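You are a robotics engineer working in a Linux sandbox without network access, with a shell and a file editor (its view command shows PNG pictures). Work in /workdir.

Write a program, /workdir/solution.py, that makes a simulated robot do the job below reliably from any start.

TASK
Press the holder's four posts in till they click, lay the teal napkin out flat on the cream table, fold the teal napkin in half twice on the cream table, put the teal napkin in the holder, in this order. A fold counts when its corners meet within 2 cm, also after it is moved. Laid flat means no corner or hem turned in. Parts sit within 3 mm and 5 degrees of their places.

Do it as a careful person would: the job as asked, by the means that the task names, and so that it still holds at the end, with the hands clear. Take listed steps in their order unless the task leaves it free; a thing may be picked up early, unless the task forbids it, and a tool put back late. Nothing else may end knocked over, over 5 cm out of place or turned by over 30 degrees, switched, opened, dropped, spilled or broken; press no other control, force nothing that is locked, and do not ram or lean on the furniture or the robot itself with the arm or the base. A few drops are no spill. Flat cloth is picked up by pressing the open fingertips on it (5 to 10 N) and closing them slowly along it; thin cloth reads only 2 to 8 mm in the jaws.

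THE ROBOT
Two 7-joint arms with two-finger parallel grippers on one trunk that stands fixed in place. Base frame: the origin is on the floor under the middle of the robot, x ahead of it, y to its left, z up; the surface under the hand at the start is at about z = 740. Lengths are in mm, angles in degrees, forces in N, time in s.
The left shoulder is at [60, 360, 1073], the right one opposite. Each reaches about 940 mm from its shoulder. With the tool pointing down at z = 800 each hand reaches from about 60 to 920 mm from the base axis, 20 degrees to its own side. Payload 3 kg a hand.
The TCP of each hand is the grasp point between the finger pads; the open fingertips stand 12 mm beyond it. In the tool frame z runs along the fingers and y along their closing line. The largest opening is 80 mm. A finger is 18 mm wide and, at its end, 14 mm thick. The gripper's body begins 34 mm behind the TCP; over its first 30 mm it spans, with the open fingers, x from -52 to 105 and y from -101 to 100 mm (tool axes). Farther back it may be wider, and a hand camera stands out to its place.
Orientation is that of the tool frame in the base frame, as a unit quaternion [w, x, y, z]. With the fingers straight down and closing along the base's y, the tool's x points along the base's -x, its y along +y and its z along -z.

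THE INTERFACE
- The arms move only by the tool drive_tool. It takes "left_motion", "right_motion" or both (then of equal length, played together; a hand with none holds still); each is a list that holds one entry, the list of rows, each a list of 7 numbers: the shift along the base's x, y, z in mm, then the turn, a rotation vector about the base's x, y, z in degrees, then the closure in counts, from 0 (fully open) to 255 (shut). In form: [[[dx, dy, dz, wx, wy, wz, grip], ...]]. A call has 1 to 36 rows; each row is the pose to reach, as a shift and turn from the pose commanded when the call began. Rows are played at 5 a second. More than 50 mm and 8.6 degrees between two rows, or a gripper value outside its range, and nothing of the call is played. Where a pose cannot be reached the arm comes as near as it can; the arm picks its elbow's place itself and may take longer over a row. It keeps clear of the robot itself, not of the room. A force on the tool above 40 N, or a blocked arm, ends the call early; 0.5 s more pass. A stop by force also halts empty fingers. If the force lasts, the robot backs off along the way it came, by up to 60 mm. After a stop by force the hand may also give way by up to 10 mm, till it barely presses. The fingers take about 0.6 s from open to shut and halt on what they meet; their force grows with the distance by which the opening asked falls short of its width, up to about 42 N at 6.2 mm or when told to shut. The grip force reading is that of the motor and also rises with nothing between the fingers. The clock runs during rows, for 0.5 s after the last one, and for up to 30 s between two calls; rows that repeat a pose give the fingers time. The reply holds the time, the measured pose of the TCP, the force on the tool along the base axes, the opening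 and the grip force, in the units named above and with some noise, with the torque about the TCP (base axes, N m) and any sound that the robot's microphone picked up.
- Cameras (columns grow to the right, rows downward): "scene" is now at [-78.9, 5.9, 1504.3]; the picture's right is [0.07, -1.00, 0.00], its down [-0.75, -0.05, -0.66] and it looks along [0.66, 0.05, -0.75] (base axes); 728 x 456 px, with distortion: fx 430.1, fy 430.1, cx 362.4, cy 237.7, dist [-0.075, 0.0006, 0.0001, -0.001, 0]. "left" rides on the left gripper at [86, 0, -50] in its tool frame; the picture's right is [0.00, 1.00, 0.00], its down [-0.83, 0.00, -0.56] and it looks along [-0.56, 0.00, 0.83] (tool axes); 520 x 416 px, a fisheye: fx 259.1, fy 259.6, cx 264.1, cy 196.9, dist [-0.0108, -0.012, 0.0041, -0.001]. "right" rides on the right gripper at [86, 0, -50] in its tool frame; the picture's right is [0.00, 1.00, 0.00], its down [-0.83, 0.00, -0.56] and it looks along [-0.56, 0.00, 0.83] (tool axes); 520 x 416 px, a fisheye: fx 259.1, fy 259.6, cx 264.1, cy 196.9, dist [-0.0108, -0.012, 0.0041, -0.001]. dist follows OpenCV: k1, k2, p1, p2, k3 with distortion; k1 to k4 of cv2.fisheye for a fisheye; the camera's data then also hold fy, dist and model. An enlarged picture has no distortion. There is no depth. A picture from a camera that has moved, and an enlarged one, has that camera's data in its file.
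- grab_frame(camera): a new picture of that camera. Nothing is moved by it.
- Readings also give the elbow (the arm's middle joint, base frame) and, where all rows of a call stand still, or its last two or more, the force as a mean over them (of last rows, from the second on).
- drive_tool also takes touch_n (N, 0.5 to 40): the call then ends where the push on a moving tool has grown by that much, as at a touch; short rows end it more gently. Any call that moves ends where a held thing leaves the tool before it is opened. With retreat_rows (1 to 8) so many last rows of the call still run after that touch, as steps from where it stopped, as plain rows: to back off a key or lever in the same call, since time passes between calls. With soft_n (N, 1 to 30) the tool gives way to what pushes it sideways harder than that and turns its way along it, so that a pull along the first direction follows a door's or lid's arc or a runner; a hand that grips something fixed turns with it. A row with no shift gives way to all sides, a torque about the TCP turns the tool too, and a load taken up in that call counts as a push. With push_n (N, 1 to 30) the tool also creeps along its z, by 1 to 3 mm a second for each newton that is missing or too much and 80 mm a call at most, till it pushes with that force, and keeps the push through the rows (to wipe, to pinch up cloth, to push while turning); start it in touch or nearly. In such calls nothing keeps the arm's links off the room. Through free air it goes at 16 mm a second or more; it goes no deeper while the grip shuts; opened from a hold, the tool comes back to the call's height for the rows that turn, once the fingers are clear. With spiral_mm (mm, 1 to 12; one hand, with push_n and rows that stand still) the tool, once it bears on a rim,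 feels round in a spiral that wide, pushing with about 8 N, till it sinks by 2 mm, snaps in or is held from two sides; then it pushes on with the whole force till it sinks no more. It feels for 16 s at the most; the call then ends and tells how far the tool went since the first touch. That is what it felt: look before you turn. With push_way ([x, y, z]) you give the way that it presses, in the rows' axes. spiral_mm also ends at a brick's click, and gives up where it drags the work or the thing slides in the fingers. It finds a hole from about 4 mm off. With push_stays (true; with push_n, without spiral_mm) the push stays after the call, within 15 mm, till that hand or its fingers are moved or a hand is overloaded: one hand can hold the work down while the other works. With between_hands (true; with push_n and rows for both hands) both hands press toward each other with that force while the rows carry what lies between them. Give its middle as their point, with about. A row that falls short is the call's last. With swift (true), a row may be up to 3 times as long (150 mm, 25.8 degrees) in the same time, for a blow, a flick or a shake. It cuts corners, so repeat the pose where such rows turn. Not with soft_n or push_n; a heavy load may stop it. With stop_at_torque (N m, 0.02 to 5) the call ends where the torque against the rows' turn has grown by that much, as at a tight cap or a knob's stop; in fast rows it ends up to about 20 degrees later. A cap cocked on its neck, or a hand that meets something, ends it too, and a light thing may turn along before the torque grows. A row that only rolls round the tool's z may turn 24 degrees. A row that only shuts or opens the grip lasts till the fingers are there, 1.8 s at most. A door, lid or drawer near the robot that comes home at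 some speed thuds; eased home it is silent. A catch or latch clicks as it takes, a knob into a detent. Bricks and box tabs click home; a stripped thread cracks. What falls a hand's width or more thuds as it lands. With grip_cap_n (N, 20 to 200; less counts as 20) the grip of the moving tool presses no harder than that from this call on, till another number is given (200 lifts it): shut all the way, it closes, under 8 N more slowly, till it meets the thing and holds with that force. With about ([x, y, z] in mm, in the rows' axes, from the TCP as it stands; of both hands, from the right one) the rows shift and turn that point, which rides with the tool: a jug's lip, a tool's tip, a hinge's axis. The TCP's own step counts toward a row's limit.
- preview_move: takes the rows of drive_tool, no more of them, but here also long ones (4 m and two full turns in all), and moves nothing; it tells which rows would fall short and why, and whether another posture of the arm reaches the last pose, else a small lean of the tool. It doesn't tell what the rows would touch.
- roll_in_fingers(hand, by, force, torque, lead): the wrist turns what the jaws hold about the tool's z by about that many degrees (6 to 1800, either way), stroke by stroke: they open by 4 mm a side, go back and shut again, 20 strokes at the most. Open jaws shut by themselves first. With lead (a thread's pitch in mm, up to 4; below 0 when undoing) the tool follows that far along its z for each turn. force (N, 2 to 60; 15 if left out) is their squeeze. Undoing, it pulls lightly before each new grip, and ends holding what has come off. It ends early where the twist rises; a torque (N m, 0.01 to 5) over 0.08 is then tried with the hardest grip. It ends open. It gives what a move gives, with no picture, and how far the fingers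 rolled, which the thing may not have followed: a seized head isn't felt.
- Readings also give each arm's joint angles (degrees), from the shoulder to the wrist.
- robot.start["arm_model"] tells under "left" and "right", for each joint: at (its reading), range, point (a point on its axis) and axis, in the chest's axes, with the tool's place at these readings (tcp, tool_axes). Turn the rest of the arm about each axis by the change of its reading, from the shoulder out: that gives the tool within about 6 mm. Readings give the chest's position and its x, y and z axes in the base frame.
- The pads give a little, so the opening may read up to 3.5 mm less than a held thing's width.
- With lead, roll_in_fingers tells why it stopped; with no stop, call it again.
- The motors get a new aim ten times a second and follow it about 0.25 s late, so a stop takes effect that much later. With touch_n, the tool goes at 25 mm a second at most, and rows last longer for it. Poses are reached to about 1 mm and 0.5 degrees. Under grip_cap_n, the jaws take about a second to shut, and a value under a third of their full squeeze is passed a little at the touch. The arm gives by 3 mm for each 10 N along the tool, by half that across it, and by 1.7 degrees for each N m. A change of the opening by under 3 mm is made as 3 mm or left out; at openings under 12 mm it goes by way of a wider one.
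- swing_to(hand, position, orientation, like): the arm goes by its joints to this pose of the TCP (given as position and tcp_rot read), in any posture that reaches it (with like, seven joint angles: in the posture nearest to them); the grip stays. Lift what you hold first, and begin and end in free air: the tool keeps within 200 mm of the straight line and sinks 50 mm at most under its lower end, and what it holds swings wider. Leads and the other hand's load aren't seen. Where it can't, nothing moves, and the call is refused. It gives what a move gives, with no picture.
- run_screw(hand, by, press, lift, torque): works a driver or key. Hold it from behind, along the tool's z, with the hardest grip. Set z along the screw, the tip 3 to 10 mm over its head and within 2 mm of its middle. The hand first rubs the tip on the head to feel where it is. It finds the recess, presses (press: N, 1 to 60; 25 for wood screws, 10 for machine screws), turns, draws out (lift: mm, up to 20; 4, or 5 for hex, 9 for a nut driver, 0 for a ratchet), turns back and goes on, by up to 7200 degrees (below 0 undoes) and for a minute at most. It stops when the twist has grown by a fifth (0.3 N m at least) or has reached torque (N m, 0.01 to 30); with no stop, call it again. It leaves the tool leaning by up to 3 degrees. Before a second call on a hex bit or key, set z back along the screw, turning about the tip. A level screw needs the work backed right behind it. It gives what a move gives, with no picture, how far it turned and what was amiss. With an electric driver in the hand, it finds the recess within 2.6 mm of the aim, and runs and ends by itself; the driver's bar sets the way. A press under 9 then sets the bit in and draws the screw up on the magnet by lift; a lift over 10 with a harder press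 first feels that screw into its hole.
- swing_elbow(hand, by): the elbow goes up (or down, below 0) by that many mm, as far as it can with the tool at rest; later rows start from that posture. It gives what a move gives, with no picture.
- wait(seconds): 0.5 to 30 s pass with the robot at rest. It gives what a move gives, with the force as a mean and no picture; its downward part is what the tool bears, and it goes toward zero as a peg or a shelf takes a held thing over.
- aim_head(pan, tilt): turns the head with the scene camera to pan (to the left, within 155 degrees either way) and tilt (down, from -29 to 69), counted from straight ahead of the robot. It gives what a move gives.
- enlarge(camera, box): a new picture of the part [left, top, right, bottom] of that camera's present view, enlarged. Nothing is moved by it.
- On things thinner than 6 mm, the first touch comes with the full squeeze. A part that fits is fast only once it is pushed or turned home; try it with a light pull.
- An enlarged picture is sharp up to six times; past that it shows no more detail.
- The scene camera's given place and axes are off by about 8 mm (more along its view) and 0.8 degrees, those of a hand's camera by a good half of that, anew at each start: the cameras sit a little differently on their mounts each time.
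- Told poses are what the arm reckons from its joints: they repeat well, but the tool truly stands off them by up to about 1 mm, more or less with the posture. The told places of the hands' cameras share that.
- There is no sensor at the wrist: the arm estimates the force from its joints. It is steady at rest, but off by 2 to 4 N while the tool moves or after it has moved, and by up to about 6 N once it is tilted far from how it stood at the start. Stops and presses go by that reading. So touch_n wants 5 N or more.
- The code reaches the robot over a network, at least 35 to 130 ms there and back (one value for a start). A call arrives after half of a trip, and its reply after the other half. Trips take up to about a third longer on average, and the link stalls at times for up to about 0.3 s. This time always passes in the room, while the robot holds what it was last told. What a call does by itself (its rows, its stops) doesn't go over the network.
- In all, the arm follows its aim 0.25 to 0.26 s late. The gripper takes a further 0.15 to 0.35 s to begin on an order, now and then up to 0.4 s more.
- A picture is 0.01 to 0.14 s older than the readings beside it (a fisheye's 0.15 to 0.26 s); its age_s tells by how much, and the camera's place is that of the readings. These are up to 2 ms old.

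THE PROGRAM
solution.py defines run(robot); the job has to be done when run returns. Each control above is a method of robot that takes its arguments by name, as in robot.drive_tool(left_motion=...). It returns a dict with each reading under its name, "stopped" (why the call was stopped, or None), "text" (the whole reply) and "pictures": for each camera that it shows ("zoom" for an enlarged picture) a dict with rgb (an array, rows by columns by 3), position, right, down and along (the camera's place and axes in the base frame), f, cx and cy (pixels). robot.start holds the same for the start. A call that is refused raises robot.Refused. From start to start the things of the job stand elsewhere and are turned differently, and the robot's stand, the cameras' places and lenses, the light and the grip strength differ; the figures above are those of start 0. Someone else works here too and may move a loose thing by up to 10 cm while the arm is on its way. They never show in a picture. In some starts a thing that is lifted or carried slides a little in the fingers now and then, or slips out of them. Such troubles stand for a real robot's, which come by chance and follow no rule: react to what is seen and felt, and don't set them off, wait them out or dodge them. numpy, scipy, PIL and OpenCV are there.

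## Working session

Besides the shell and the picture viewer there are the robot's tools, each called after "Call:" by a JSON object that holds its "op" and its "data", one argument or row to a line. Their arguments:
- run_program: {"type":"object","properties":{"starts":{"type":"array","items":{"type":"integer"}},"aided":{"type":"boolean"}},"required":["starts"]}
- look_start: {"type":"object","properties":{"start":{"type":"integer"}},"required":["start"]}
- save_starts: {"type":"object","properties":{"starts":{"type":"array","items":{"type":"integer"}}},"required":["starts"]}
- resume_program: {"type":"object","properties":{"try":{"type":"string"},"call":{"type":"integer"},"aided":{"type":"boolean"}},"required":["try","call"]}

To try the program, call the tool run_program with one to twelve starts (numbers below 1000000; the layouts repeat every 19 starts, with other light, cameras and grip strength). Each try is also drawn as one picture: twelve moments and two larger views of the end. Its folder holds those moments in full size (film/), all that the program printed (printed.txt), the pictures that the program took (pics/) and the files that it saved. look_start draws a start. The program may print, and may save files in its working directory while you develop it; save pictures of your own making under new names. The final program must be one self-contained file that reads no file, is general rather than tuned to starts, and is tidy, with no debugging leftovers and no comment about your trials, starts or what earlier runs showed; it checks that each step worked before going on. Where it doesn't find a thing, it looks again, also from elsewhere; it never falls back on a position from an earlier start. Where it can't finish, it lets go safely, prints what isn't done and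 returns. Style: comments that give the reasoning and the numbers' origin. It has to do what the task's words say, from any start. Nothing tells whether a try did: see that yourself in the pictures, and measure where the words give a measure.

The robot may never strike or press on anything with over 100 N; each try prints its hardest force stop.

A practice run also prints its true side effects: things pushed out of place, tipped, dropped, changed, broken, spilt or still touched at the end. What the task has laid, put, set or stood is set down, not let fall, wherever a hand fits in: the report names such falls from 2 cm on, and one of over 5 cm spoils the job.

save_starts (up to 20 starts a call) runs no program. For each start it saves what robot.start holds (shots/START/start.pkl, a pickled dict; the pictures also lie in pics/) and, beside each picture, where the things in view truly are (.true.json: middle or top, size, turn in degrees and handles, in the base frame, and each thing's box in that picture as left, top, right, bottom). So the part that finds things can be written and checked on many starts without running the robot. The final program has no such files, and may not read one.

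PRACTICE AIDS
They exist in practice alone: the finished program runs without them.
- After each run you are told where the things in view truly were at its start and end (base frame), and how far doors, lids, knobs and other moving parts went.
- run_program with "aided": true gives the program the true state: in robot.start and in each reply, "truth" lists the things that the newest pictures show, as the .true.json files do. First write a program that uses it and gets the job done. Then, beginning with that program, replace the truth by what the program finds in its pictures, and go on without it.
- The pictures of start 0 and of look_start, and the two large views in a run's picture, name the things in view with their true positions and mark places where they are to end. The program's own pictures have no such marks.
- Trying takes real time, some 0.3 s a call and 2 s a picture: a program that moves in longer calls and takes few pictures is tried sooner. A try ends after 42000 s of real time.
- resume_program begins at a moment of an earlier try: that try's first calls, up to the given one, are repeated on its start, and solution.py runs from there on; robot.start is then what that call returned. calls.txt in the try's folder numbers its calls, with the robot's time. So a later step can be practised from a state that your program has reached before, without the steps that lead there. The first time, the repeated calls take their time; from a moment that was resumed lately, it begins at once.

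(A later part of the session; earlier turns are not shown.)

View /workdir/v/a.png

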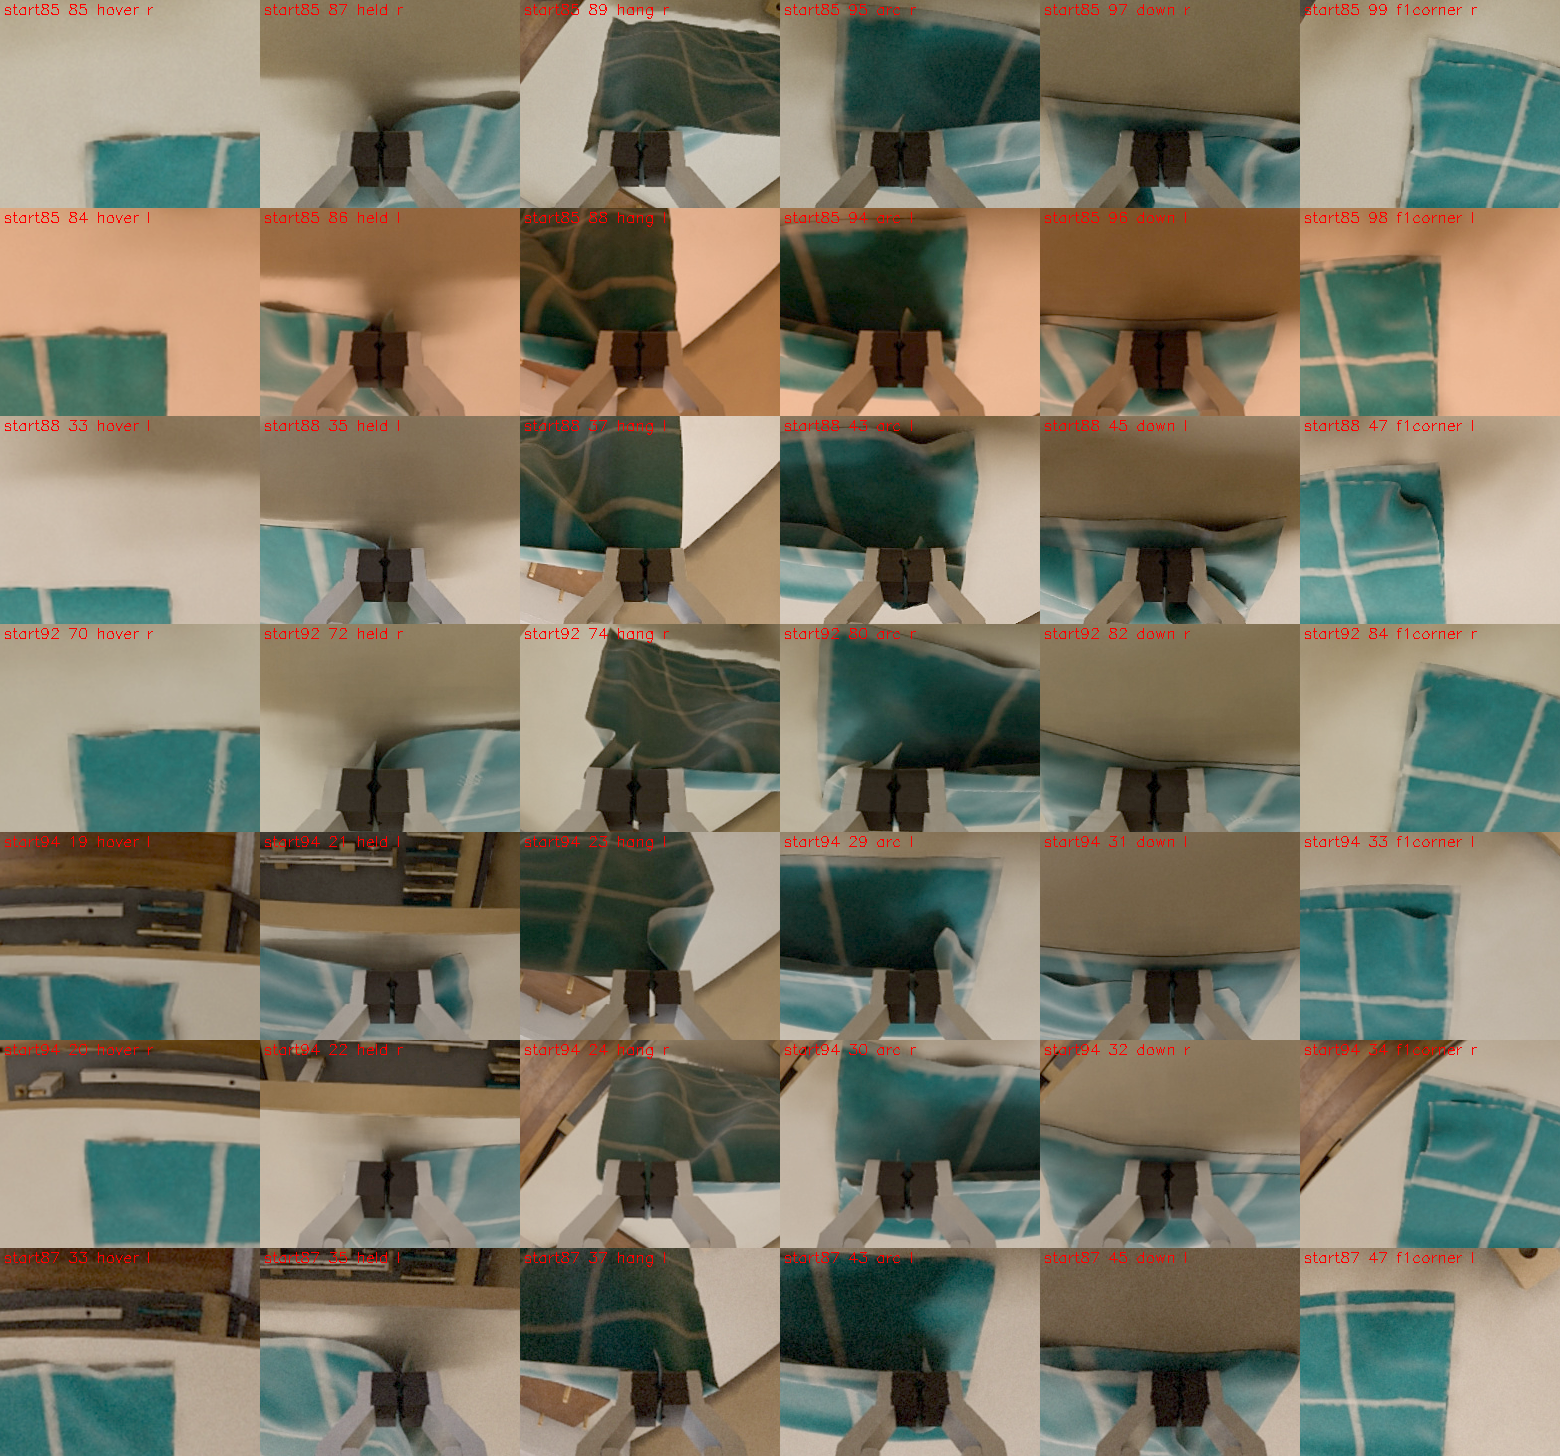

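```bash
cd /workdir; grep -n "^MARGIN" bak/c19/g_napkin.py; grep -n -A12 "def iron_out" bak/c19/f_cloth.py | tail -9; for r in runs/151_*; do echo "== $r"; grep -E "FLAT|#fold_first|  end |@down|@hang" $r/log.txt | awk '/FLAT/{f=1} f{print} /#fold_first/{f=0}' | grep -v FLAT | cut -c1-130; done; echo; grep -h "@down 2" runs/153_*/log.txt | python3 -c "
import sys,re,numpy as np
for l in sys.stdin:
    g=int(l.split()[1]); C=np.array(eval(l[l.index('[['):]))
    if np.abs(C[:,0]).max()<100: continue
    n=C[np.abs(C[:,0])<100]; far=np.sign(C[np.abs(C[:,0])>100][0,0])
    print([(int(c[0]*far), int(c[1] if c[1]>-130 else -c[1]-g)) for c in sorted(n,key=lambda c:-c[1])],end=' ')
"
```

```text
6:MARGIN = 12.0           # the first fold leaves so much of the lower half bare, for a hand to take it by
340-        """
341-        line = left_of(heading(Hold(self.poses()).angle))
342-        self.rig.go({h: Pose(at(pose.p[:2] - SIDE[h] * 12 * line, TOUCH_Z + 6), pose.yaw, pose.lean)
343-                     for h, pose in self.poses().items()}, speed=40)
344-        self.press(4.0, HANDS)
345-        probe(self, "down")  # DEV
346-        jaws = PINCH_JAWS + HEM_FOOT + 3
347-        self.work_jaws(jaws, {h: SIDE[h] * (12 + jaws / 2) * line for h in HANDS}, 4.0)
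348-        self.rise()
== runs/151_start72
  end left [-5.5  2. ] [(3, 0, 0)]
  end right [-7.  -1.5] [(0, 0, -1)]
  @hang 289 [2.4, 2.4] [[-9, -293, -27], [33, -312, -348], [38, 49, -347], [1, 2, -29]]
  @down 267 [2.4, 2.4] [[-5, -281, -14], [-21, -318, -14], [-20, 49, -14], [-1, 15, -14]]
  #fold_first max 378 [[3, -17, 1], [0, 0, 0], [375, -1, 0], [377, -20, 2]]
== runs/151_start73
  end left [-3.2 -4. ] [(1, 0, 1)]
  end right [-7.7  3. ] [(0, 2, 0)]
  @hang 288 [2.2, 2.2] [[-8, -289, -28], [0, 9, -26], [4, 56, -345], [5, -303, -343]]
  @down 266 [2.2, 2.2] [[-1, -282, -13], [-1, 14, -13], [-19, 50, -13], [-12, -312, -3]]
  #fold_first max 373 [[-372, -22, 1], [1, -14, 2], [0, 0, 0], [-372, -8, 9]]
  end left [-1.3 -6.5] [(1, -1, 0)]
  end right [-6.8 -0.7] [(0, 0, 2)]
  @hang 287 [2.2, 2.0] [[-10, -291, -28], [-1, 11, -24], [-4, 55, -347], [2, -308, -350]]
  @down 262 [2.2, 2.0] [[-5, -278, -14], [-3, 15, -13], [-21, 51, -13], [-18, -315, -5]]
  #fold_first max 376 [[-369, -10, 3], [-17, -12, 2], [0, 0, 0], [-376, 0, 8]]
== runs/151_start74
  end left [2.1 6.4] [(1, 0, 1)]
  end right [-4.4  3. ] [(2, 1, -2)]
  @hang 290 [1.8, 1.8] [[27, 58, -343], [-1, 4, -28], [-11, -291, -26], [34, -310, -356]]
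  @down 266 [1.8, 1.8] [[-22, 47, -1], [-3, 16, -12], [-3, -281, -13], [-19, -319, -13]]
  #fold_first max 382 [[376, 1, 6], [382, -21, 1], [8, -15, 3], [0, 0, 0]]
== runs/151_start75
  end left [3.8 1. ] [(3, 1, -1)]
  end right [3.3 4.2] [(2, 0, -1)]
  @hang 287 [2.0, 2.0] [[15, 50, -348], [-3, -311, -353], [-13, -293, -26], [1, 8, -26]]
  @down 263 [2.0, 2.0] [[-18, 54, -16], [-14, -314, -16], [-5, -277, -16], [-2, 15, -15]]
  #fold_first max 383 [[0, 0, 0], [-375, -1, 0], [-362, -1, 3], [8, -18, 0]]
== runs/151_start76
  end left [-3.7 -1.1] [(3, 0, 2)]
  end right [-3.8 -1. ] [(0, 1, 0)]
  @hang 289 [2.3, 2.3] [[-12, -293, -26], [22, -307, -343], [37, 39, -349], [4, -1, -30]]
  @down 266 [2.3, 2.3] [[-6, -280, -14], [-6, -312, -14], [-15, 42, -14], [0, 15, -14]]
  #fold_first max 376 [[5, -7, 4], [0, 0, 0], [374, 3, 0], [376, -9, 2]]
== runs/151_start77
  end left [-8.5  4.5] [(0, -3, 1)]
  end right [-6.5  2. ] [(1, -3, 1)]
  @hang 287 [1.7, 1.8] [[-5, 8, -26], [-16, -291, -25], [17, -329, -345], [22, 28, -348]]
  @down 263 [1.7, 1.8] [[-5, 15, -14], [-6, -279, -14], [-16, -315, -14], [-17, 49, -13]]
  #fold_first max 375 [[375, -3, 1], [6, -8, 1], [0, 0, 0], [375, 5, 0]]
== runs/151_start78
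== runs/151_start79
  #fold_first max 521 [[-12, 370, 4], [0, 0, 0], [-371, -1, 0], [-368, 369, 1]]
== runs/151_start80
  end left [0.5 1.5] [(2, 0, 2)]
  end right [4.4 1. ] [(1, 1, 0)]
  @hang 289 [2.3, 2.3] [[17, -332, -355], [-11, -295, -25], [-3, 14, -21], [7, 26, -342]]
  @down 266 [2.1, 2.3] [[-17, -319, -13], [-4, -280, -13], [-2, 14, -13], [-22, 47, 1]]
  #fold_first max 376 [[0, 0, 0], [4, -14, 9], [376, -16, 1], [374, -2, 0]]
== runs/151_start81
== runs/151_start82
  end left [-3.3 -1.1] [(3, 2, 0)]
  end right [-1.   5.7] [(0, 1, -3)]
  @hang 288 [2.3, 2.0] [[-12, -295, -27], [12, -305, -360], [32, 55, -345], [1, 2, -29]]
  @down 263 [2.3, 2.0] [[-2, -280, -14], [-20, -316, -14], [-25, 50, -14], [-7, 14, -14]]
  #fold_first max 377 [[3, -15, 1], [0, 0, 0], [375, -1, 0], [377, -17, 2]]
  end left [-2.1  0.5] [(2, 0, 0)]
  end right [0.7 0.7] [(1, 2, -3)]
  @hang 289 [2.3, 2.0] [[42, -309, -370], [13, -316, -6], [-2, 12, -24], [22, 49, -344]]
  @down 265 [2.3, 2.0] [[-12, -317, -13], [12, -282, 8], [-3, 16, -14], [-18, 50, -14]]
  #fold_first max 374 [[0, 0, 0], [11, -6, 1], [371, -9, 1], [374, -1, 0]]
== runs/151_start83

[(-3, 14), (-6, 15)] [(-6, 19)] [(-8, 14), (-8, 16)] [(-8, 14), (-6, 13)] [(-7, 14), (-6, 14)] [(34, 45), (2, 16)] [(-7, 14), (-7, 16)] [(-12, 12), (-5, 15)] [(-5, 15), (-5, 13)] [(-4, 29), (-7, 15)] [(-2, 14), (-2, 15)] [(-7, 14), (-1, 15)] [(-9, 11), (4, 27)] [(-8, 14), (-4, 13)] [(-6, 13), (-5, 13)] [(-5, 15), (-9, 15)] [(11, -38), (57, -1)] [(-13, 12), (9, 1)] [(-5, 0), (6, 3)] [(-7, 14), (-7, 13)] [(-6, 13), (-3, 14)] [(-6, 15), (-3, 14)] [(-5, 15), (-4, 14)] [(-4, 14), (-6, 15)] [(-10, 13), (-3, 14)] [(-9, 14), (-3, 13)] [(-7, 13), (5, 14)] 
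```

```bash
cd /workdir; cat > src/z50.py <<'E'
def rimpic(n,tag,rim,ahead):
    keep(n.room,tag,n.room.look('left'),'left'); SAVED[-1]['rim']=(rim,ahead); C=corners(n.rig)
    log('##'+tag,((C[:,:2]-rim)@np.array([ahead,left_of(ahead)]).T).round().astype(int).tolist(),n.rig.force('right').round(1),n.rig.pose('right').p.round(1),'t',n.rig.now['time_s'])
def pull_test(n,o,trials):
    H=n.hands; rig=n.rig
    ahead,line=heading(o.box[2]),heading(o.box[2]+90); rim=o.box[:2]+o.width/2*line
    pinches=crease_pinches(rim,ahead); poses=H.plan(pinches,lambda hold: hold.lift_way(np.array([490,n.room.lane]),TOUCH_Z+200))
    views,shifts=n.sight(o,pinches,poses)
    across=-find_edge(views['left'],n.room.cream['left'],rim,-line)*line; rim=rim+across
    poses=shifted(poses,{h:across for h in HANDS}); rimpic(n,'rim0',rim,ahead)
    for push,d in trials:
        start=poses['right'].moved(at(d*line,0))
        rig.go({'left':poses['left'].moved(at(d*line,0)).at_height(TRAVEL_Z-40),'right':start.at_height(TRAVEL_Z-40)})
        H.descend({'right':start.moved(10*UP)}); H.press(push,['right']); rimpic(n,'rim_p%d'%push,rim,ahead)
        H.shift(at(-d*line,0),['right'],speed=15,rest=2,push_n=push,push_way=STRAIGHT_DOWN); rimpic(n,'rim_d%d'%d,rim,ahead)
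        H.shift(40*UP,['right'],speed=80,rest=2); rimpic(n,'rim_up',rim,ahead)
    return poses,rim,ahead
def way_of(hold,marks,origin,angle,z0):
    return [hold.poses(placed((s,y),(*origin,angle)),z0+z,angle,lean) for s,y,z,lean in marks]
def lay_test(n,tag,marks,origin,angle,z0,swift=0,speed=90,high=245):
    H=n.hands; hold=Hold(H.poses())
    way=way_of(hold,marks,origin,angle,z0); up=hold.poses(hold.middle-130*heading(hold.angle),HOLDER_Z+TIP+245,hold.angle)
    over=way_of(hold,[(*marks[0][:2],max(high,marks[0][2]),marks[0][3])],origin,angle,z0)
    log('  passable',[bool(w) and H.passable([w]) for w in over+way])
    if not H.passable(over+way): return
    H.carry([up]+over+way[:1],130,rest=4); probe(H,'hang')
    if swift: H.fling(way[:swift+1])
    H.carry(way[swift+1:],speed); probe(H,'down_'+tag)
END=((-68,0,53,-40),(-43,0,33,-29),(-20,0,15,-18),(0,0,10,-6))
T0=((-235,0,200,-40),(-235,0,170,-40),(-135,0,110,-40))+END
T1=((-250,0,195,-40),(-175,0,180,-40),(-110,0,115,-40))+END
H0=((-70,10,245,-40),(-84,10,170,-40),(14,6,110,-40),(48,4,48,-40),(62,3,27,-29),(72,3,13,-18),(80,3,13,-12))
H1=((-70,10,245,-40),(-92,12,176,-40),(-60,10,158,-40),(-15,6,110,-40),(45,4,48,-40),(64,3,27,-29),(78,3,13,-18),(94,3,13,-12))
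H2=((-125,30,245,-40),(-125,30,200,-40),(-45,14,150,-40),(5,8,95,-40),(45,4,48,-40),(64,3,27,-29),(78,3,13,-18),(92,3,13,-12))
H3=((-100,20,245,-40),(-100,20,225,-40),(-35,12,195,-40),(5,8,100,-40),(45,4,48,-40),(64,3,27,-29),(78,3,13,-18),(92,3,13,-12))
def lay_tests(n,names):
    for k in names.split():
        marks=globals()[k]
        if k[0]=='T': lay_test(n,k,marks,np.array([620.,n.room.lane-5]),0.,TOUCH_Z,2*(k=='T1'),high=200)
        else: lay_test(n,k,marks,n.room.holder[:2],wrap(n.room.holder[2],90),HOLDER_Z+TIP,0)
E
/tmp/mk.sh 121_start60 z50.py <<'E'
def run(robot):
    room=Room(robot); restore(room); n=Napkin(room); n.fetch_holder()
    poses,rim,ahead=pull_test(n,n.see('fetched'),[(3,10)])
    if n.take(poses,level_grid(rim,-left_of(ahead),ahead,(28,48),(-8,8))):
        lay_tests(n,'T0 T1 H0 H1 H2')
        n.hands.let_go(); o=n.see("loaded", HOLDER_Z + 4); gaps(n.rig,'loaded',heading(30)); top_view(n,o,'loaded')
E
```

```text
2762 lines
```

Call:
{"op": "resume_program", "data": {
  "try": "121_start60",
  "call": 391,
  "aided": true
}}

```text
start 60: the program ran to its end; ended at 747 s after 63 calls; force stops 0; side effects: none; picture: runs/154_start60/film.png
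truly, at the start (base frame, mm): napkin holder middle [489.0, -147.0, 749.0], turned 110.0 degrees; beech post middle [389.0, 413.0, 778.0], turned -105.0 degrees; beech post middle [437.0, 400.0, 778.0], turned -105.0 degrees; beech post middle [486.0, 388.0, 778.0], turned -105.0 degrees; beech post middle [534.0, 375.0, 778.0], turned -105.0 degrees; teal napkin middle [570.0, 210.0, 763.0], its own corners [[502.0, 184.0, 741.0], [620.0, 111.0, 742.0], [523.0, 213.0, 777.0], [482.0, 322.0, 741.0]], 18% lying open; cream table top [620.0, 70.0, 740.0], turned -90.0 degrees; holder top [489.0, -147.0, 758.0], turned 110.0 degrees; drilled block middle [462.0, 394.0, 749.0], turned -105.0 degrees
truly, at the end (base frame, mm): napkin holder middle [548.0, -228.0, 749.0], turned 121.0 degrees; beech post middle [610.0, -333.0, 779.0], turned -134.0 degrees; beech post middle [486.0, -123.0, 779.0], turned -125.0 degrees; beech post middle [443.0, -290.0, 779.0], turned -138.0 degrees; beech post middle [653.0, -166.0, 779.0], turned -120.0 degrees; teal napkin middle [669.0, 116.0, 745.0], its own corners [[493.0, 129.0, 741.0], [755.0, 273.0, 743.0], [761.0, 272.0, 741.0], [493.0, 105.0, 743.0]], 42% lying open; cream table top [620.0, 70.0, 740.0], turned -90.0 degrees; holder top [548.0, -228.0, 758.0], turned 121.0 degrees; drilled block middle [461.0, 395.0, 749.0], turned -104.0 degrees
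truly, parts that move: drink can ring pull turns from 0 (shut) to 100 (open) degrees: -0 at the start, -0 to -0 on the way, -0 at the end
```

```bash
cd /workdir; grep -E "##|@|pinch|behind|passable|#l" runs/154*/log.txt | cut -c1-200; cat > /tmp/rim.py <<'E'
import sys,glob,re; sys.path.insert(0,'/tmp')
from ld import load
from off import m
import cv2,numpy as np
out=[]
for r in sorted(sum([glob.glob('/workdir/runs/'+p) for p in sys.argv[1:]],[])):
    r=r.split('/')[-1]; D=load(r)
    for i,d in enumerate(D):
        if 'rim' not in d: continue
        v=m.View(d['picture'],d['mount']); c,A=d['rim']; L=m.left_of(A)
        g=m.level_grid(c,-L,A,(-15,115),(-48,48)); im=v.sample(g)[...,::-1].copy(); im=(255*(im/255.)**0.8).astype(np.uint8)
        for t in range(0,110,10): cv2.line(im,(0,30+2*t),(6,30+2*t),(0,0,255))
        cv2.putText(im,f"{r[9:]} {i} {d['tag']}",(3,14),0,.5,(0,0,255),1); out.append(im)
while len(out)%8: out.append(out[0]*0)
cv2.imwrite('/workdir/v/a.png',np.vstack([np.hstack(out[k:k+8]) for k in range(0,len(out),8)]))
E
python3 /tmp/rim.py '154*'
```

```text
##rim0 [[-187, -4], [182, -2], [186, -6], [-190, -4]] [ 1.6 -1.2 -0.7] [691.1  55.9 890.7] t 700.0
##rim_p3 [[-187, -4], [182, -2], [186, -6], [-189, -5]] [-0.7 -0.9  4.1] [683.9  68.6 754.1] t 709.1
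##rim_d10 [[-181, -8], [179, -7], [182, -11], [-184, -8]] [0.5 2.7 2.8] [688.4  60.5 754.1] t 711.2
##rim_up [[-181, -8], [179, -7], [182, -11], [-184, -8]] [ 1.6 -0.8 -0.9] [688.8  60.  792.2] t 713.1
  pinch <[606.  195.9 754.2] yaw -59 lean [  9.4 -15.4]> <[688.8  60.2 753.3] yaw 121 lean [-4.7  7.7]> off [ 0.4  0.1 -0.1] [ 1.   0.1 -0.1] F [ 9.   6.3 10.   8.8] w [2.2, 1.9] t 731.9
  @held 159 [2.2, 1.9] [[-157, 3, -30], [170, -20, -29], [173, -21, -30], [-163, 2, -30]]
  left behind 1.0
```

View /workdir/v/a.png

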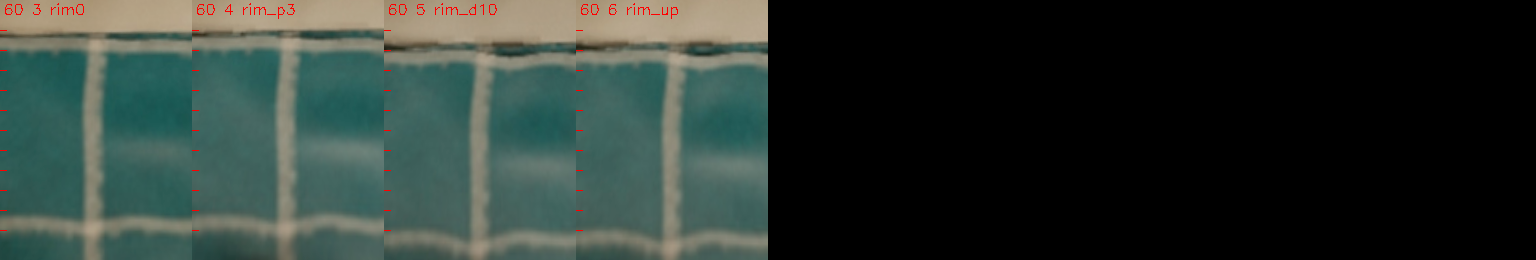

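```bash
cd /workdir; cat >> src/z50.py <<'E'
def bared(n,patch):
    H=n.hands; H.shift(25*UP,['left'],speed=100,rest=1); view=n.room.look('left')
    lb=teal_in(view,n.room.cream['left'],patch).mean(); keep(n.room,'behind',view,'left'); SAVED[-1]['patch']=patch; log('  left behind',round(lb,2),n.rig.width('left')); return lb<0.2
def left_first(n,poses,rim,ahead,deeper=0,back=8,mode='push'):
    H=n.hands; rig=n.rig; line=left_of(ahead); patch=level_grid(rim,-line,ahead,(28,48),(-8,8)); P=poses['left']
    H.pinch({'left':P.moved(at(-deeper*line,0))}); keep(n.room,'held',n.room.look('left'),'left')
    if not bared(n,patch):
        Q=P.moved(at(-(deeper+back)*line,0))
        rig.go({'left':Q.moved(20*UP)},speed=60); rig.go({'left':Q.moved(5*UP)},speed=40)
        if mode=='push': H.press(3,['left']); H.work_jaws(56,{'left':np.zeros(2)},3.0)
        else: H.work_jaws(47,{'left':np.zeros(2)})
        H.shift(25*UP,['left'],speed=100); keep(n.room,'held',n.room.look('left'),'left')
        rig.go({'left':P.at_height(TRAVEL_Z)},opening=47,rest=1); rimpic(n,'rim_back',rim,ahead)
        e=find_edge(n.room.look('left'),n.room.cream['left'],rim,-line); log('  edge',e)
        P=P.moved(at(-(e or 0)*line,0))
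        H.pinch({'left':P},47); keep(n.room,'held',n.room.look('left'),'left')
        if not bared(n,patch): return False
    rig.go({'left':P.moved(4*UP)},speed=80)
    H.pinch({'right':poses['right']}); rig.go({h:p.moved(20*UP) for h,p in dict(poses,left=P).items()},speed=60); probe(H,'held')
    return True
E
/tmp/mk.sh 121_start60 z50.py <<'E'
def run(robot):
    room=Room(robot); restore(room); n=Napkin(room); n.fetch_holder()
    poses,rim,ahead=pull_test(n,n.see('fetched'),[])
    if left_first(n,poses,rim,ahead,2):
        lay_tests(n,'T0 T1 H0 H1 H2')
        n.hands.let_go(); o=n.see("loaded", HOLDER_Z + 4); gaps(n.rig,'loaded',heading(30)); top_view(n,o,'loaded')
E
cat > /tmp/q.sh <<'E'
#!/bin/bash
cd /workdir; R=$(ls runs | tail -1); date; grep -E "##|@|pinch|behind|passable.*False|#l|edge|stop:|short|Error|line " runs/$R/log.txt runs/$R/printed.txt -h | cut -c1-190; python3 /tmp/v3.py ${2:-4} $R:${1:-heldl,behind,rim_back}
E
chmod +x /tmp/q.sh
```

```text
2782 lines
```

Call:
{"op": "resume_program", "data": {
  "try": "121_start60",
  "call": 391,
  "aided": true
}}

```text
start 60: the program ran to its end; ended at 852 s after 121 calls; force stops 0; side effects: none; picture: runs/155_start60/film.png
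truly, at the start (base frame, mm): napkin holder middle [489.0, -147.0, 749.0], turned 110.0 degrees; beech post middle [389.0, 413.0, 778.0], turned -105.0 degrees; beech post middle [437.0, 400.0, 778.0], turned -105.0 degrees; beech post middle [486.0, 388.0, 778.0], turned -105.0 degrees; beech post middle [534.0, 375.0, 778.0], turned -105.0 degrees; teal napkin middle [570.0, 210.0, 763.0], its own corners [[502.0, 184.0, 741.0], [620.0, 111.0, 742.0], [523.0, 213.0, 777.0], [482.0, 322.0, 741.0]], 18% lying open; cream table top [620.0, 70.0, 740.0], turned -90.0 degrees; holder top [489.0, -147.0, 758.0], turned 110.0 degrees; drilled block middle [462.0, 394.0, 749.0], turned -105.0 degrees
truly, at the end (base frame, mm): napkin holder middle [550.0, -228.0, 749.0], turned 121.0 degrees; beech post middle [612.0, -333.0, 779.0], turned -134.0 degrees; beech post middle [487.0, -123.0, 779.0], turned -125.0 degrees; beech post middle [445.0, -291.0, 779.0], turned -138.0 degrees; beech post middle [654.0, -166.0, 779.0], turned -119.0 degrees; teal napkin middle [560.0, -215.0, 761.0], its own corners [[444.0, -178.0, 759.0], [450.0, -162.0, 759.0], [444.0, -160.0, 759.0], [436.0, -214.0, 760.0]], 28% lying open; cream table top [620.0, 70.0, 740.0], turned -90.0 degrees; holder top [550.0, -228.0, 758.0], turned 121.0 degrees; drink can ring pull middle [553.0, -573.0, 1024.0], turned to -0.0 degrees (shut 0.0, open 100.0); drink can middle [548.0, -570.0, 968.0], turned -120.0 degrees
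truly, parts that move: drink can ring pull turns from 0 (shut) to 100 (open) degrees: -0 at the start, -0 to -0 on the way, -0 at the end
```

```bash
/tmp/q.sh
```

```text
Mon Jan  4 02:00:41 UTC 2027
##rim0 [[-187, -4], [182, -2], [186, -6], [-190, -4]] [ 1.3 -0.8  0.4] [690.8  55.8 890.1] t 703.5
  pinch <[607.  194.2 754.2] yaw -59 lean [  9.4 -15.4]> off [1.8 0.  0. ] F [ 6.   6.4 10.4] w [2.2] t 723.0
  left behind 0.95 2.2
##rim_back [[-167, 15], [156, 14], [174, 2], [-192, -7]] [ 1.  -1.  -0.1] [691.   56.1 890.2] t 734.4
  edge -2.5
  pinch <[604.7 198.  754.2] yaw -59 lean [  9.4 -15.4]> off [ 1.4  0.1 -0.1] F [ 5.9  7.3 10.1] w [3.2] t 754.3
  left behind 0.03 3.2
  pinch <[688.8  60.2 753.3] yaw 121 lean [-4.7  7.7]> off [ 0.8 -0.2 -0.3] F [ 7.7  7.8 10.3] w [2.9] t 775.4
  @held 162 [3.2, 2.9] [[-157, 10, -30], [132, 39, -29], [132, 40, -30], [-176, -8, -27]]
  @hang 162 [3.2, 3.2] [[-21, 8, -168], [-10, 20, -161], [-10, 16, -166], [-28, -13, -193]]
  @down_T0 162 [3.2, 3.2] [[-168, 6, -20], [-147, 20, -20], [-153, 18, -19], [-187, -15, -18]]
  @hang 162 [2.9, 2.9] [[-27, 11, -166], [-22, 17, -163], [-23, 20, -164], [-36, -14, -191]]
  @down_T1 161 [2.9, 3.2] [[-164, 11, -22], [-140, 22, -22], [-152, 21, -22], [-187, -14, -20]]
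  @hang 161 [2.9, 2.9] [[-28, 9, -167], [-22, 14, -164], [-24, 20, -166], [-35, -15, -192]]
  @down_H0 161 [2.9, 3.2] [[-169, 6, -24], [-144, 18, -24], [-150, 25, -23], [-186, -16, -22]]
  @hang 161 [2.9, 2.9] [[-27, 11, -167], [-17, 15, -164], [-20, 21, -167], [-33, -16, -192]]
  @down_H1 161 [2.9, 3.2] [[-168, 8, -24], [-130, 23, -24], [-144, 27, -24], [-187, -16, -22]]
  @hang 161 [2.9, 2.9] [[-27, 11, -167], [-12, 14, -163], [-12, 20, -167], [-31, -17, -194]]
  @down_H2 161 [2.9, 3.2] [[-157, 13, -24], [-143, 23, -24], [-147, 28, -24], [-182, -14, -22]]
  #loaded max 55 [[0, 0, 0], [13, 11, 0], [9, 16, 0], [-25, -27, 1]]
```

View /workdir/v/a.png

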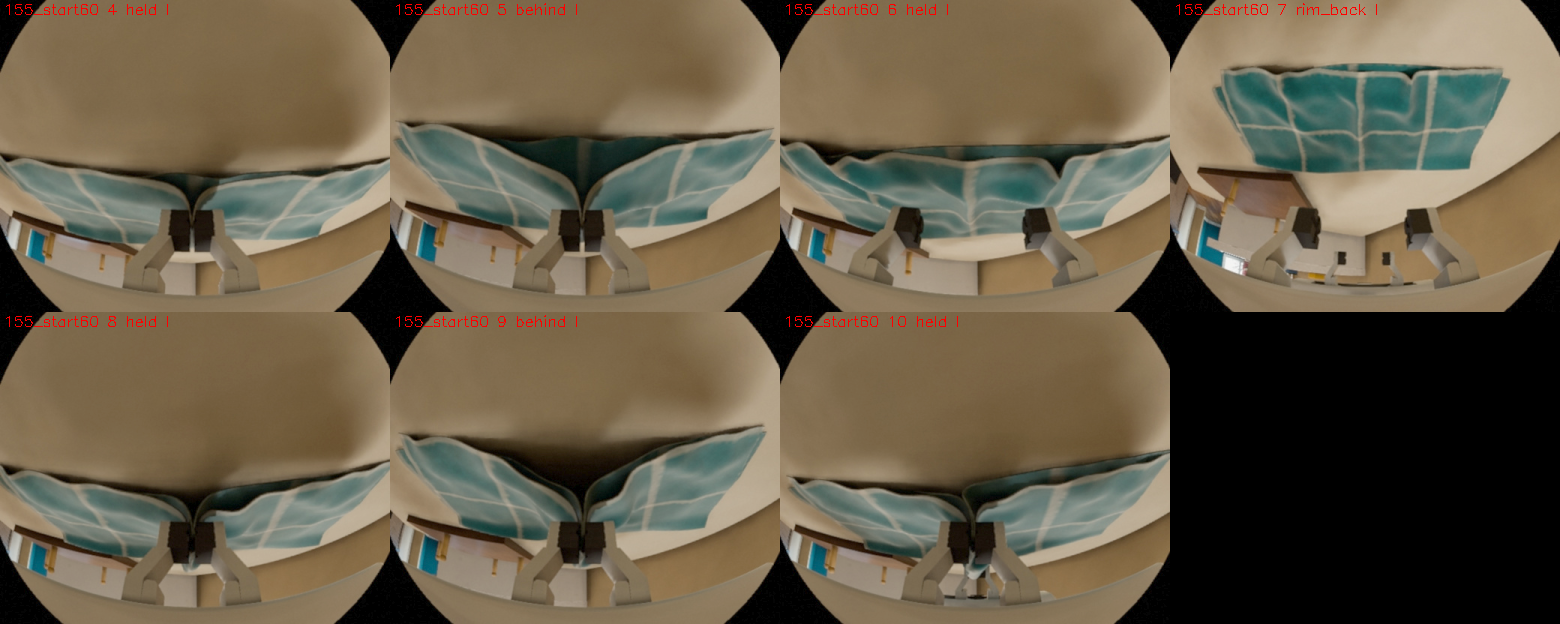

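```bash
cd /workdir; cat > /tmp/zz.py <<'E'
import sys; sys.path.insert(0,'/tmp')
from ld import load
import cv2,numpy as np
out=[]
for a in sys.argv[1:]:
    r,idx=a.split(':'); D=load(r)
    for k in ([int(i) for i in idx.split(',')] if idx[0].isdigit() else [i for i,d in enumerate(D) if d['tag'].startswith(idx) and d['camera']=='left']):
        im=D[k]['picture']['rgb'][160:310,0:300,::-1][::-1]; im=cv2.resize(im,(780,390),interpolation=cv2.INTER_CUBIC)[60:]; im=(255*(im/255.)**0.5).astype(np.uint8)
        cv2.putText(im,f"{r[4:]} {k} {D[k]['tag']}",(3,14),0,.5,(0,0,255),1); out.append(im)
while len(out)%2: out.append(out[0]*0)
cv2.imwrite('/workdir/v/a.png',np.vstack([np.hstack(out[k:k+2]) for k in range(0,len(out),2)]))
E
python3 /tmp/zz.py 153_start85:45,54 153_start87:56,65 153_start93:67,76 153_start94:117,126
```

```text
(no output)
```

View /workdir/v/a.png

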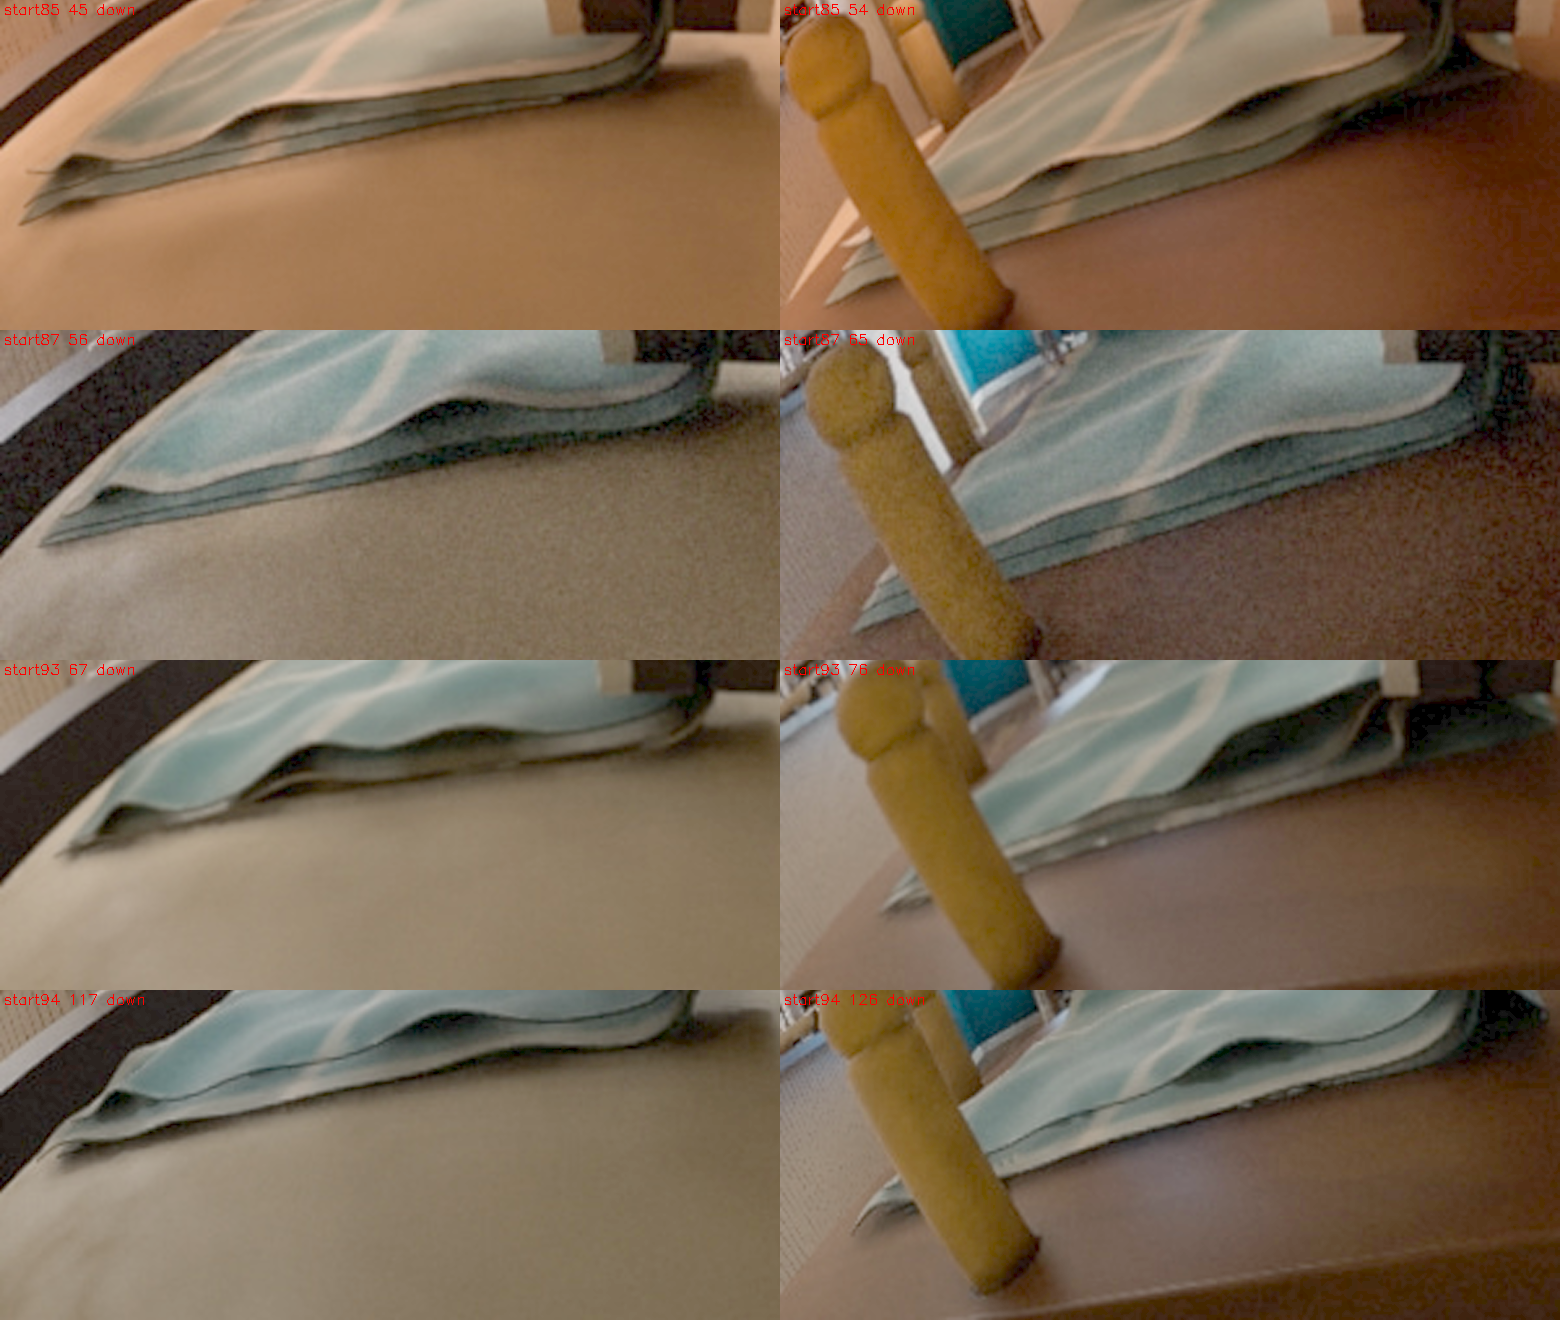

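```bash
cd /workdir; grep -h -A3 "SEE loaded" runs/15[2-5]_*/log.txt | grep -E "SEE|#loaded" | cut -c1-110; cat >> src/z50.py <<'E'
FIN=((45,4,48,-40),(64,3,27,-29),(76,3,13,-18),(86,3,13,-12))
H2=((-125,30,245,-40),(-125,30,200,-40),(-45,14,150,-40),(5,8,95,-40))+FIN
H4=((-150,36,245,-40),(-150,36,180,-40),(-85,22,140,-40),(-30,12,95,-40),(15,6,62,-40))+FIN
H5=((-150,36,245,-40),(-150,36,180,-40),(-85,22,140,-40),(-30,12,95,-40),(20,6,70,-40),(62,4,60,-40),(70,3,27,-29),(78,3,13,-18),(86,3,13,-12))
H6=((-150,36,245,-40),(-150,36,180,-40),(-85,22,140,-40),(-45,14,85,-40),(-15,8,48,-40),(15,4,27,-29),(45,3,13,-18),(86,3,13,-12))
def margin(n,poses,rim,ahead,by):
    H=n.hands; line=left_of(ahead); P=poses['left'].moved(at(-10*line,0))
    H.descend({'left':P.moved(10*UP)}); H.press(5,['left'])
E
sed -n '/^def mpinch/,/^def crease/p' src/z48.py | head -20 > /tmp/x.txt; cat /tmp/x.txt
```

```text
SEE loaded #20 [ 560. -213.  -60.] 198 189 fill 0.899 cell [0.0, 0.0, 0.86] area 34 C 4 | open 0.26 top 776 he
  #loaded max 17 [[-9, 3, 3], [0, 0, 0], [-14, 10, 0], [-12, 3, 2]]
SEE loaded #88 [ 551. -283.  -61.] 192 185 fill 0.928 cell [0.0, 0.0, 0.82] area 33 C 2 | open 0.27 top 777 he
  #loaded max 32 [[-2, -4, 1], [0, 0, 0], [-31, 0, 3], [-22, -6, 2]]
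SEE  #90 [ 568. -290.  -60.] 197 189 fill 0.933 cell [0.0, 0.0, 0.87] area 35 C 2 | open 0.27 top 777 hems 5 3
SEE loaded #56 [ 545. -278.  -62.] 199 188 fill 0.902 cell [0.0, 0.0, 0.87] area 34 C 3 | open 0.27 top 777 he
  #loaded max 25 [[2, -2, 6], [0, 0, 0], [4, 14, 0], [25, 3, 0]]
SEE  #58 [ 562. -285.  -62.] 204 193 fill 0.901 cell [0.0, 0.0, 0.92] area 36 C 3 | open 0.27 top 777 hems 7 1
SEE loaded #64 [ 548. -274.  -59.] 190 189 fill 0.918 cell [0.0, 0.0, 0.89] area 33 C 3 | open 0.27 top 787 he
  #loaded max 28 [[0, 0, 0], [-19, -11, 10], [-28, -4, 0], [-22, -4, 0]]
SEE  #66 [ 565. -282.  -59.] 195 194 fill 0.917 cell [0.0, 0.0, 0.95] area 35 C 3 | open 0.27 top 787 hems 24 
SEE loaded #67 [ 559. -273.  -64.] 201 191 fill 0.901 cell [0.0, 0.0, 0.8] area 35 C 3 | open 0.26 top 783 hem
  #loaded max 20 [[-16, -2, 3], [-16, 7, 1], [-13, 15, 1], [0, 0, 0]]
SEE loaded #67 [ 557. -224.  -60.] 195 192 fill 0.88 cell [0.0, 0.0, 0.92] area 33 C 3 | open 0.26 top 787 hem
  #loaded max 45 [[0, 0, 0], [42, 15, 4], [31, 4, 2], [10, 1, 1]]
SEE  #69 [ 574. -231.  -60.] 200 197 fill 0.884 cell [0.0, 0.0, 0.97] area 35 C 2 | open 0.26 top 787 hems 45 
SEE loaded #123 [ 565. -224.   33.] 188 187 fill 0.889 cell [0.0, 0.0, 0.9] area 31 C 4 | open 0.26 top 785 he
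  #loaded max 20 [[0, 0, 0], [6, 2, 0], [19, 5, 0], [8, -4, 3]]
SEE loaded #103 [ 544. -269.  -63.] 196 192 fill 0.847 cell [0.0, 0.0, 0.88] area 32 C 4 | open 0.26 top 786 h
  #loaded max 35 [[-33, -12, 1], [-11, -33, 2], [0, 0, 0], [-30, -7, 0]]
SEE  #105 [ 560. -277.  -63.] 201 198 fill 0.848 cell [0.0, 0.0, 0.94] area 34 C 3 | open 0.26 top 786 hems 31
SEE loaded #78 [ 549. -278.   29.] 188 175 fill 0.961 cell [0.0, 0.0, 0.88] area 32 C 4 | open 0.26 top 780 he
  #loaded max 20 [[0, 0, 0], [-10, 0, 0], [-8, -7, 1], [10, 1, 0]]
SEE  #80 [ 565. -286.   29.] 193 181 fill 0.953 cell [0.0, 0.0, 0.93] area 33 C 4 | open 0.26 top 780 hems 10 
SEE loaded #53 [ 562. -294.  -59.] 207 193 fill 0.884 cell [0.0, 0.0, 0.41] area 35 C 2 | open 0.27 top 785 he
  #loaded max 48 [[-17, 40, 1], [0, 0, 0], [-5, 42, 2], [-18, 44, 2]]
SEE  #55 [ 579. -303.  -59.] 212 199 fill 0.881 cell [0.0, 0.0, 0.43] area 37 C 2 | open 0.27 top 785 hems 44 
SEE loaded #32 [ 559. -214.   28.] 204 203 fill 0.858 cell [0.0, 0.0, 0.93] area 36 C 3 | open 0.28 top 778 he
  #loaded max 55 [[0, 0, 0], [13, 11, 0], [9, 16, 0], [-25, -27, 1]]
def mpinch(n,depths=(5,164),tilts=(3,9),jaws=47,push=12,mode='pos',first=True,bow=0,hands=HANDS):
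    H=n.hands; rig=n.rig; rig.look('scene'); C=corners(rig)[:,:2]
    a=heading(30); s=C@a; rear,front=C[s<s.mean()].mean(0),C[s>s.mean()].mean(0); a=unit(front-rear); line=left_of(a); ang=angle_of(a); rim=(rear+front)/2
    def PP(rim):
        pin={h:Pinch(rim-d*line,ang+90,jaws,push=push) for h,d in zip(HANDS,depths) if h in hands}
        return pin,{h:tilted(at(pin[h].place,TABLE_Z+dip(t)),ang-90*SIDE[h],t) for h,t in zip(HANDS,tilts) if h in hands}
    pin,P=PP(rim)
    if first: H.hover(pin,P)
    else: rig.go({h:p.at_height(TRAVEL_Z) for h,p in P.items()},opening=jaws,rest=2)
    v=rig.look('left'); e=find_edge(v,n.room.cream['left'],rim,-line); pin,P=PP(rim-e*line); H.pinches=pin; H.raked={h:0 for h in HANDS}
    rig.go({h:p.moved(30*UP) for h,p in P.items()},speed=200); rig.go({h:p.moved(8*UP) for h,p in P.items()},speed=60); H.press(min(push,7.0),hands)
    if push>7: H.press(push,hands)
    jaw(n)
    if mode=='pos': rig.set_jaws(hands,0.0,rows=7)
    else: H.work_jaws(0.0,{h:np.zeros(2) for h in hands},push)
    rig.go({h:Pose(rig.pose(h).p+20*UP,p.yaw,p.lean) for h,p in P.items()},speed=60); log('edge',e); jaw(n); rl(n,'held'); return line
def margin(n,by=16):
    H=n.hands; line=mpinch(n,depths=(5,164),push=5,hands=['left'])
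    H.shift(at(-by*line,0),speed=40); H.shift(-17*UP,speed=60); H.work_jaws(56,{'left':np.zeros(2)},3.0); H.shift(25*UP,speed=100); jaw(n); H.rise()
def crease(n,lean=15,dwell=8):
```

```bash
cd /workdir; python3 - <<'E'
s=open('src/z50.py').read(); s=s[:s.index('def margin(')]+open('/tmp/x.txt').read().rsplit('def crease',1)[0].replace('jaw(n); ','').replace('    jaw(n)\n','').replace("rl(n,'held'); ",'')
open('src/z50.py','w').write(s)
E
/tmp/mk.sh 121_start60 z50.py <<'E'
def run(robot):
    room=Room(robot); restore(room); n=Napkin(room); n.fetch_holder(); margin(n,7)
    if n.fold_second(n.see("fetched")):
        lay_tests(n,'H0 H2 H4 H5 H6 T0 H2')
        n.hands.let_go(); o=n.see("loaded", HOLDER_Z + 4); gaps(n.rig,'loaded',heading(30)); top_view(n,o,'loaded')
E
```

```text
2804 lines
```

Call:
{"op": "resume_program", "data": {
  "try": "121_start60",
  "call": 391,
  "aided": true
}}

```text
start 60: the program ran to its end; ended at 817 s after 85 calls; force stops 0; side effects: none; picture: runs/156_start60/film.png
truly, at the start (base frame, mm): napkin holder middle [489.0, -147.0, 749.0], turned 110.0 degrees; beech post middle [389.0, 413.0, 778.0], turned -105.0 degrees; beech post middle [437.0, 400.0, 778.0], turned -105.0 degrees; beech post middle [486.0, 388.0, 778.0], turned -105.0 degrees; beech post middle [534.0, 375.0, 778.0], turned -105.0 degrees; teal napkin middle [570.0, 210.0, 763.0], its own corners [[502.0, 184.0, 741.0], [620.0, 111.0, 742.0], [523.0, 213.0, 777.0], [482.0, 322.0, 741.0]], 18% lying open; cream table top [620.0, 70.0, 740.0], turned -90.0 degrees; holder top [489.0, -147.0, 758.0], turned 110.0 degrees; drilled block middle [462.0, 394.0, 749.0], turned -105.0 degrees
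truly, at the end (base frame, mm): napkin holder middle [556.0, -226.0, 749.0], turned 123.0 degrees; beech post middle [623.0, -328.0, 779.0], turned -132.0 degrees; beech post middle [489.0, -124.0, 779.0], turned -122.0 degrees; beech post middle [454.0, -293.0, 779.0], turned -135.0 degrees; beech post middle [658.0, -159.0, 779.0], turned -117.0 degrees; teal napkin middle [562.0, -271.0, 766.0], its own corners [[442.0, -201.0, 760.0], [440.0, -189.0, 759.0], [481.0, -375.0, 743.0], [485.0, -379.0, 746.0]], 33% lying open; cream table top [620.0, 70.0, 740.0], turned -90.0 degrees; holder top [556.0, -226.0, 758.0], turned 123.0 degrees; drink can ring pull middle [553.0, -573.0, 1024.0], turned to -0.0 degrees (shut 0.0, open 100.0); drink can middle [548.0, -570.0, 968.0], turned -120.0 degrees
truly, parts that move: drink can ring pull turns from 0 (shut) to 100 (open) degrees: -0 at the start, -0 to -0 on the way, -0 at the end
```

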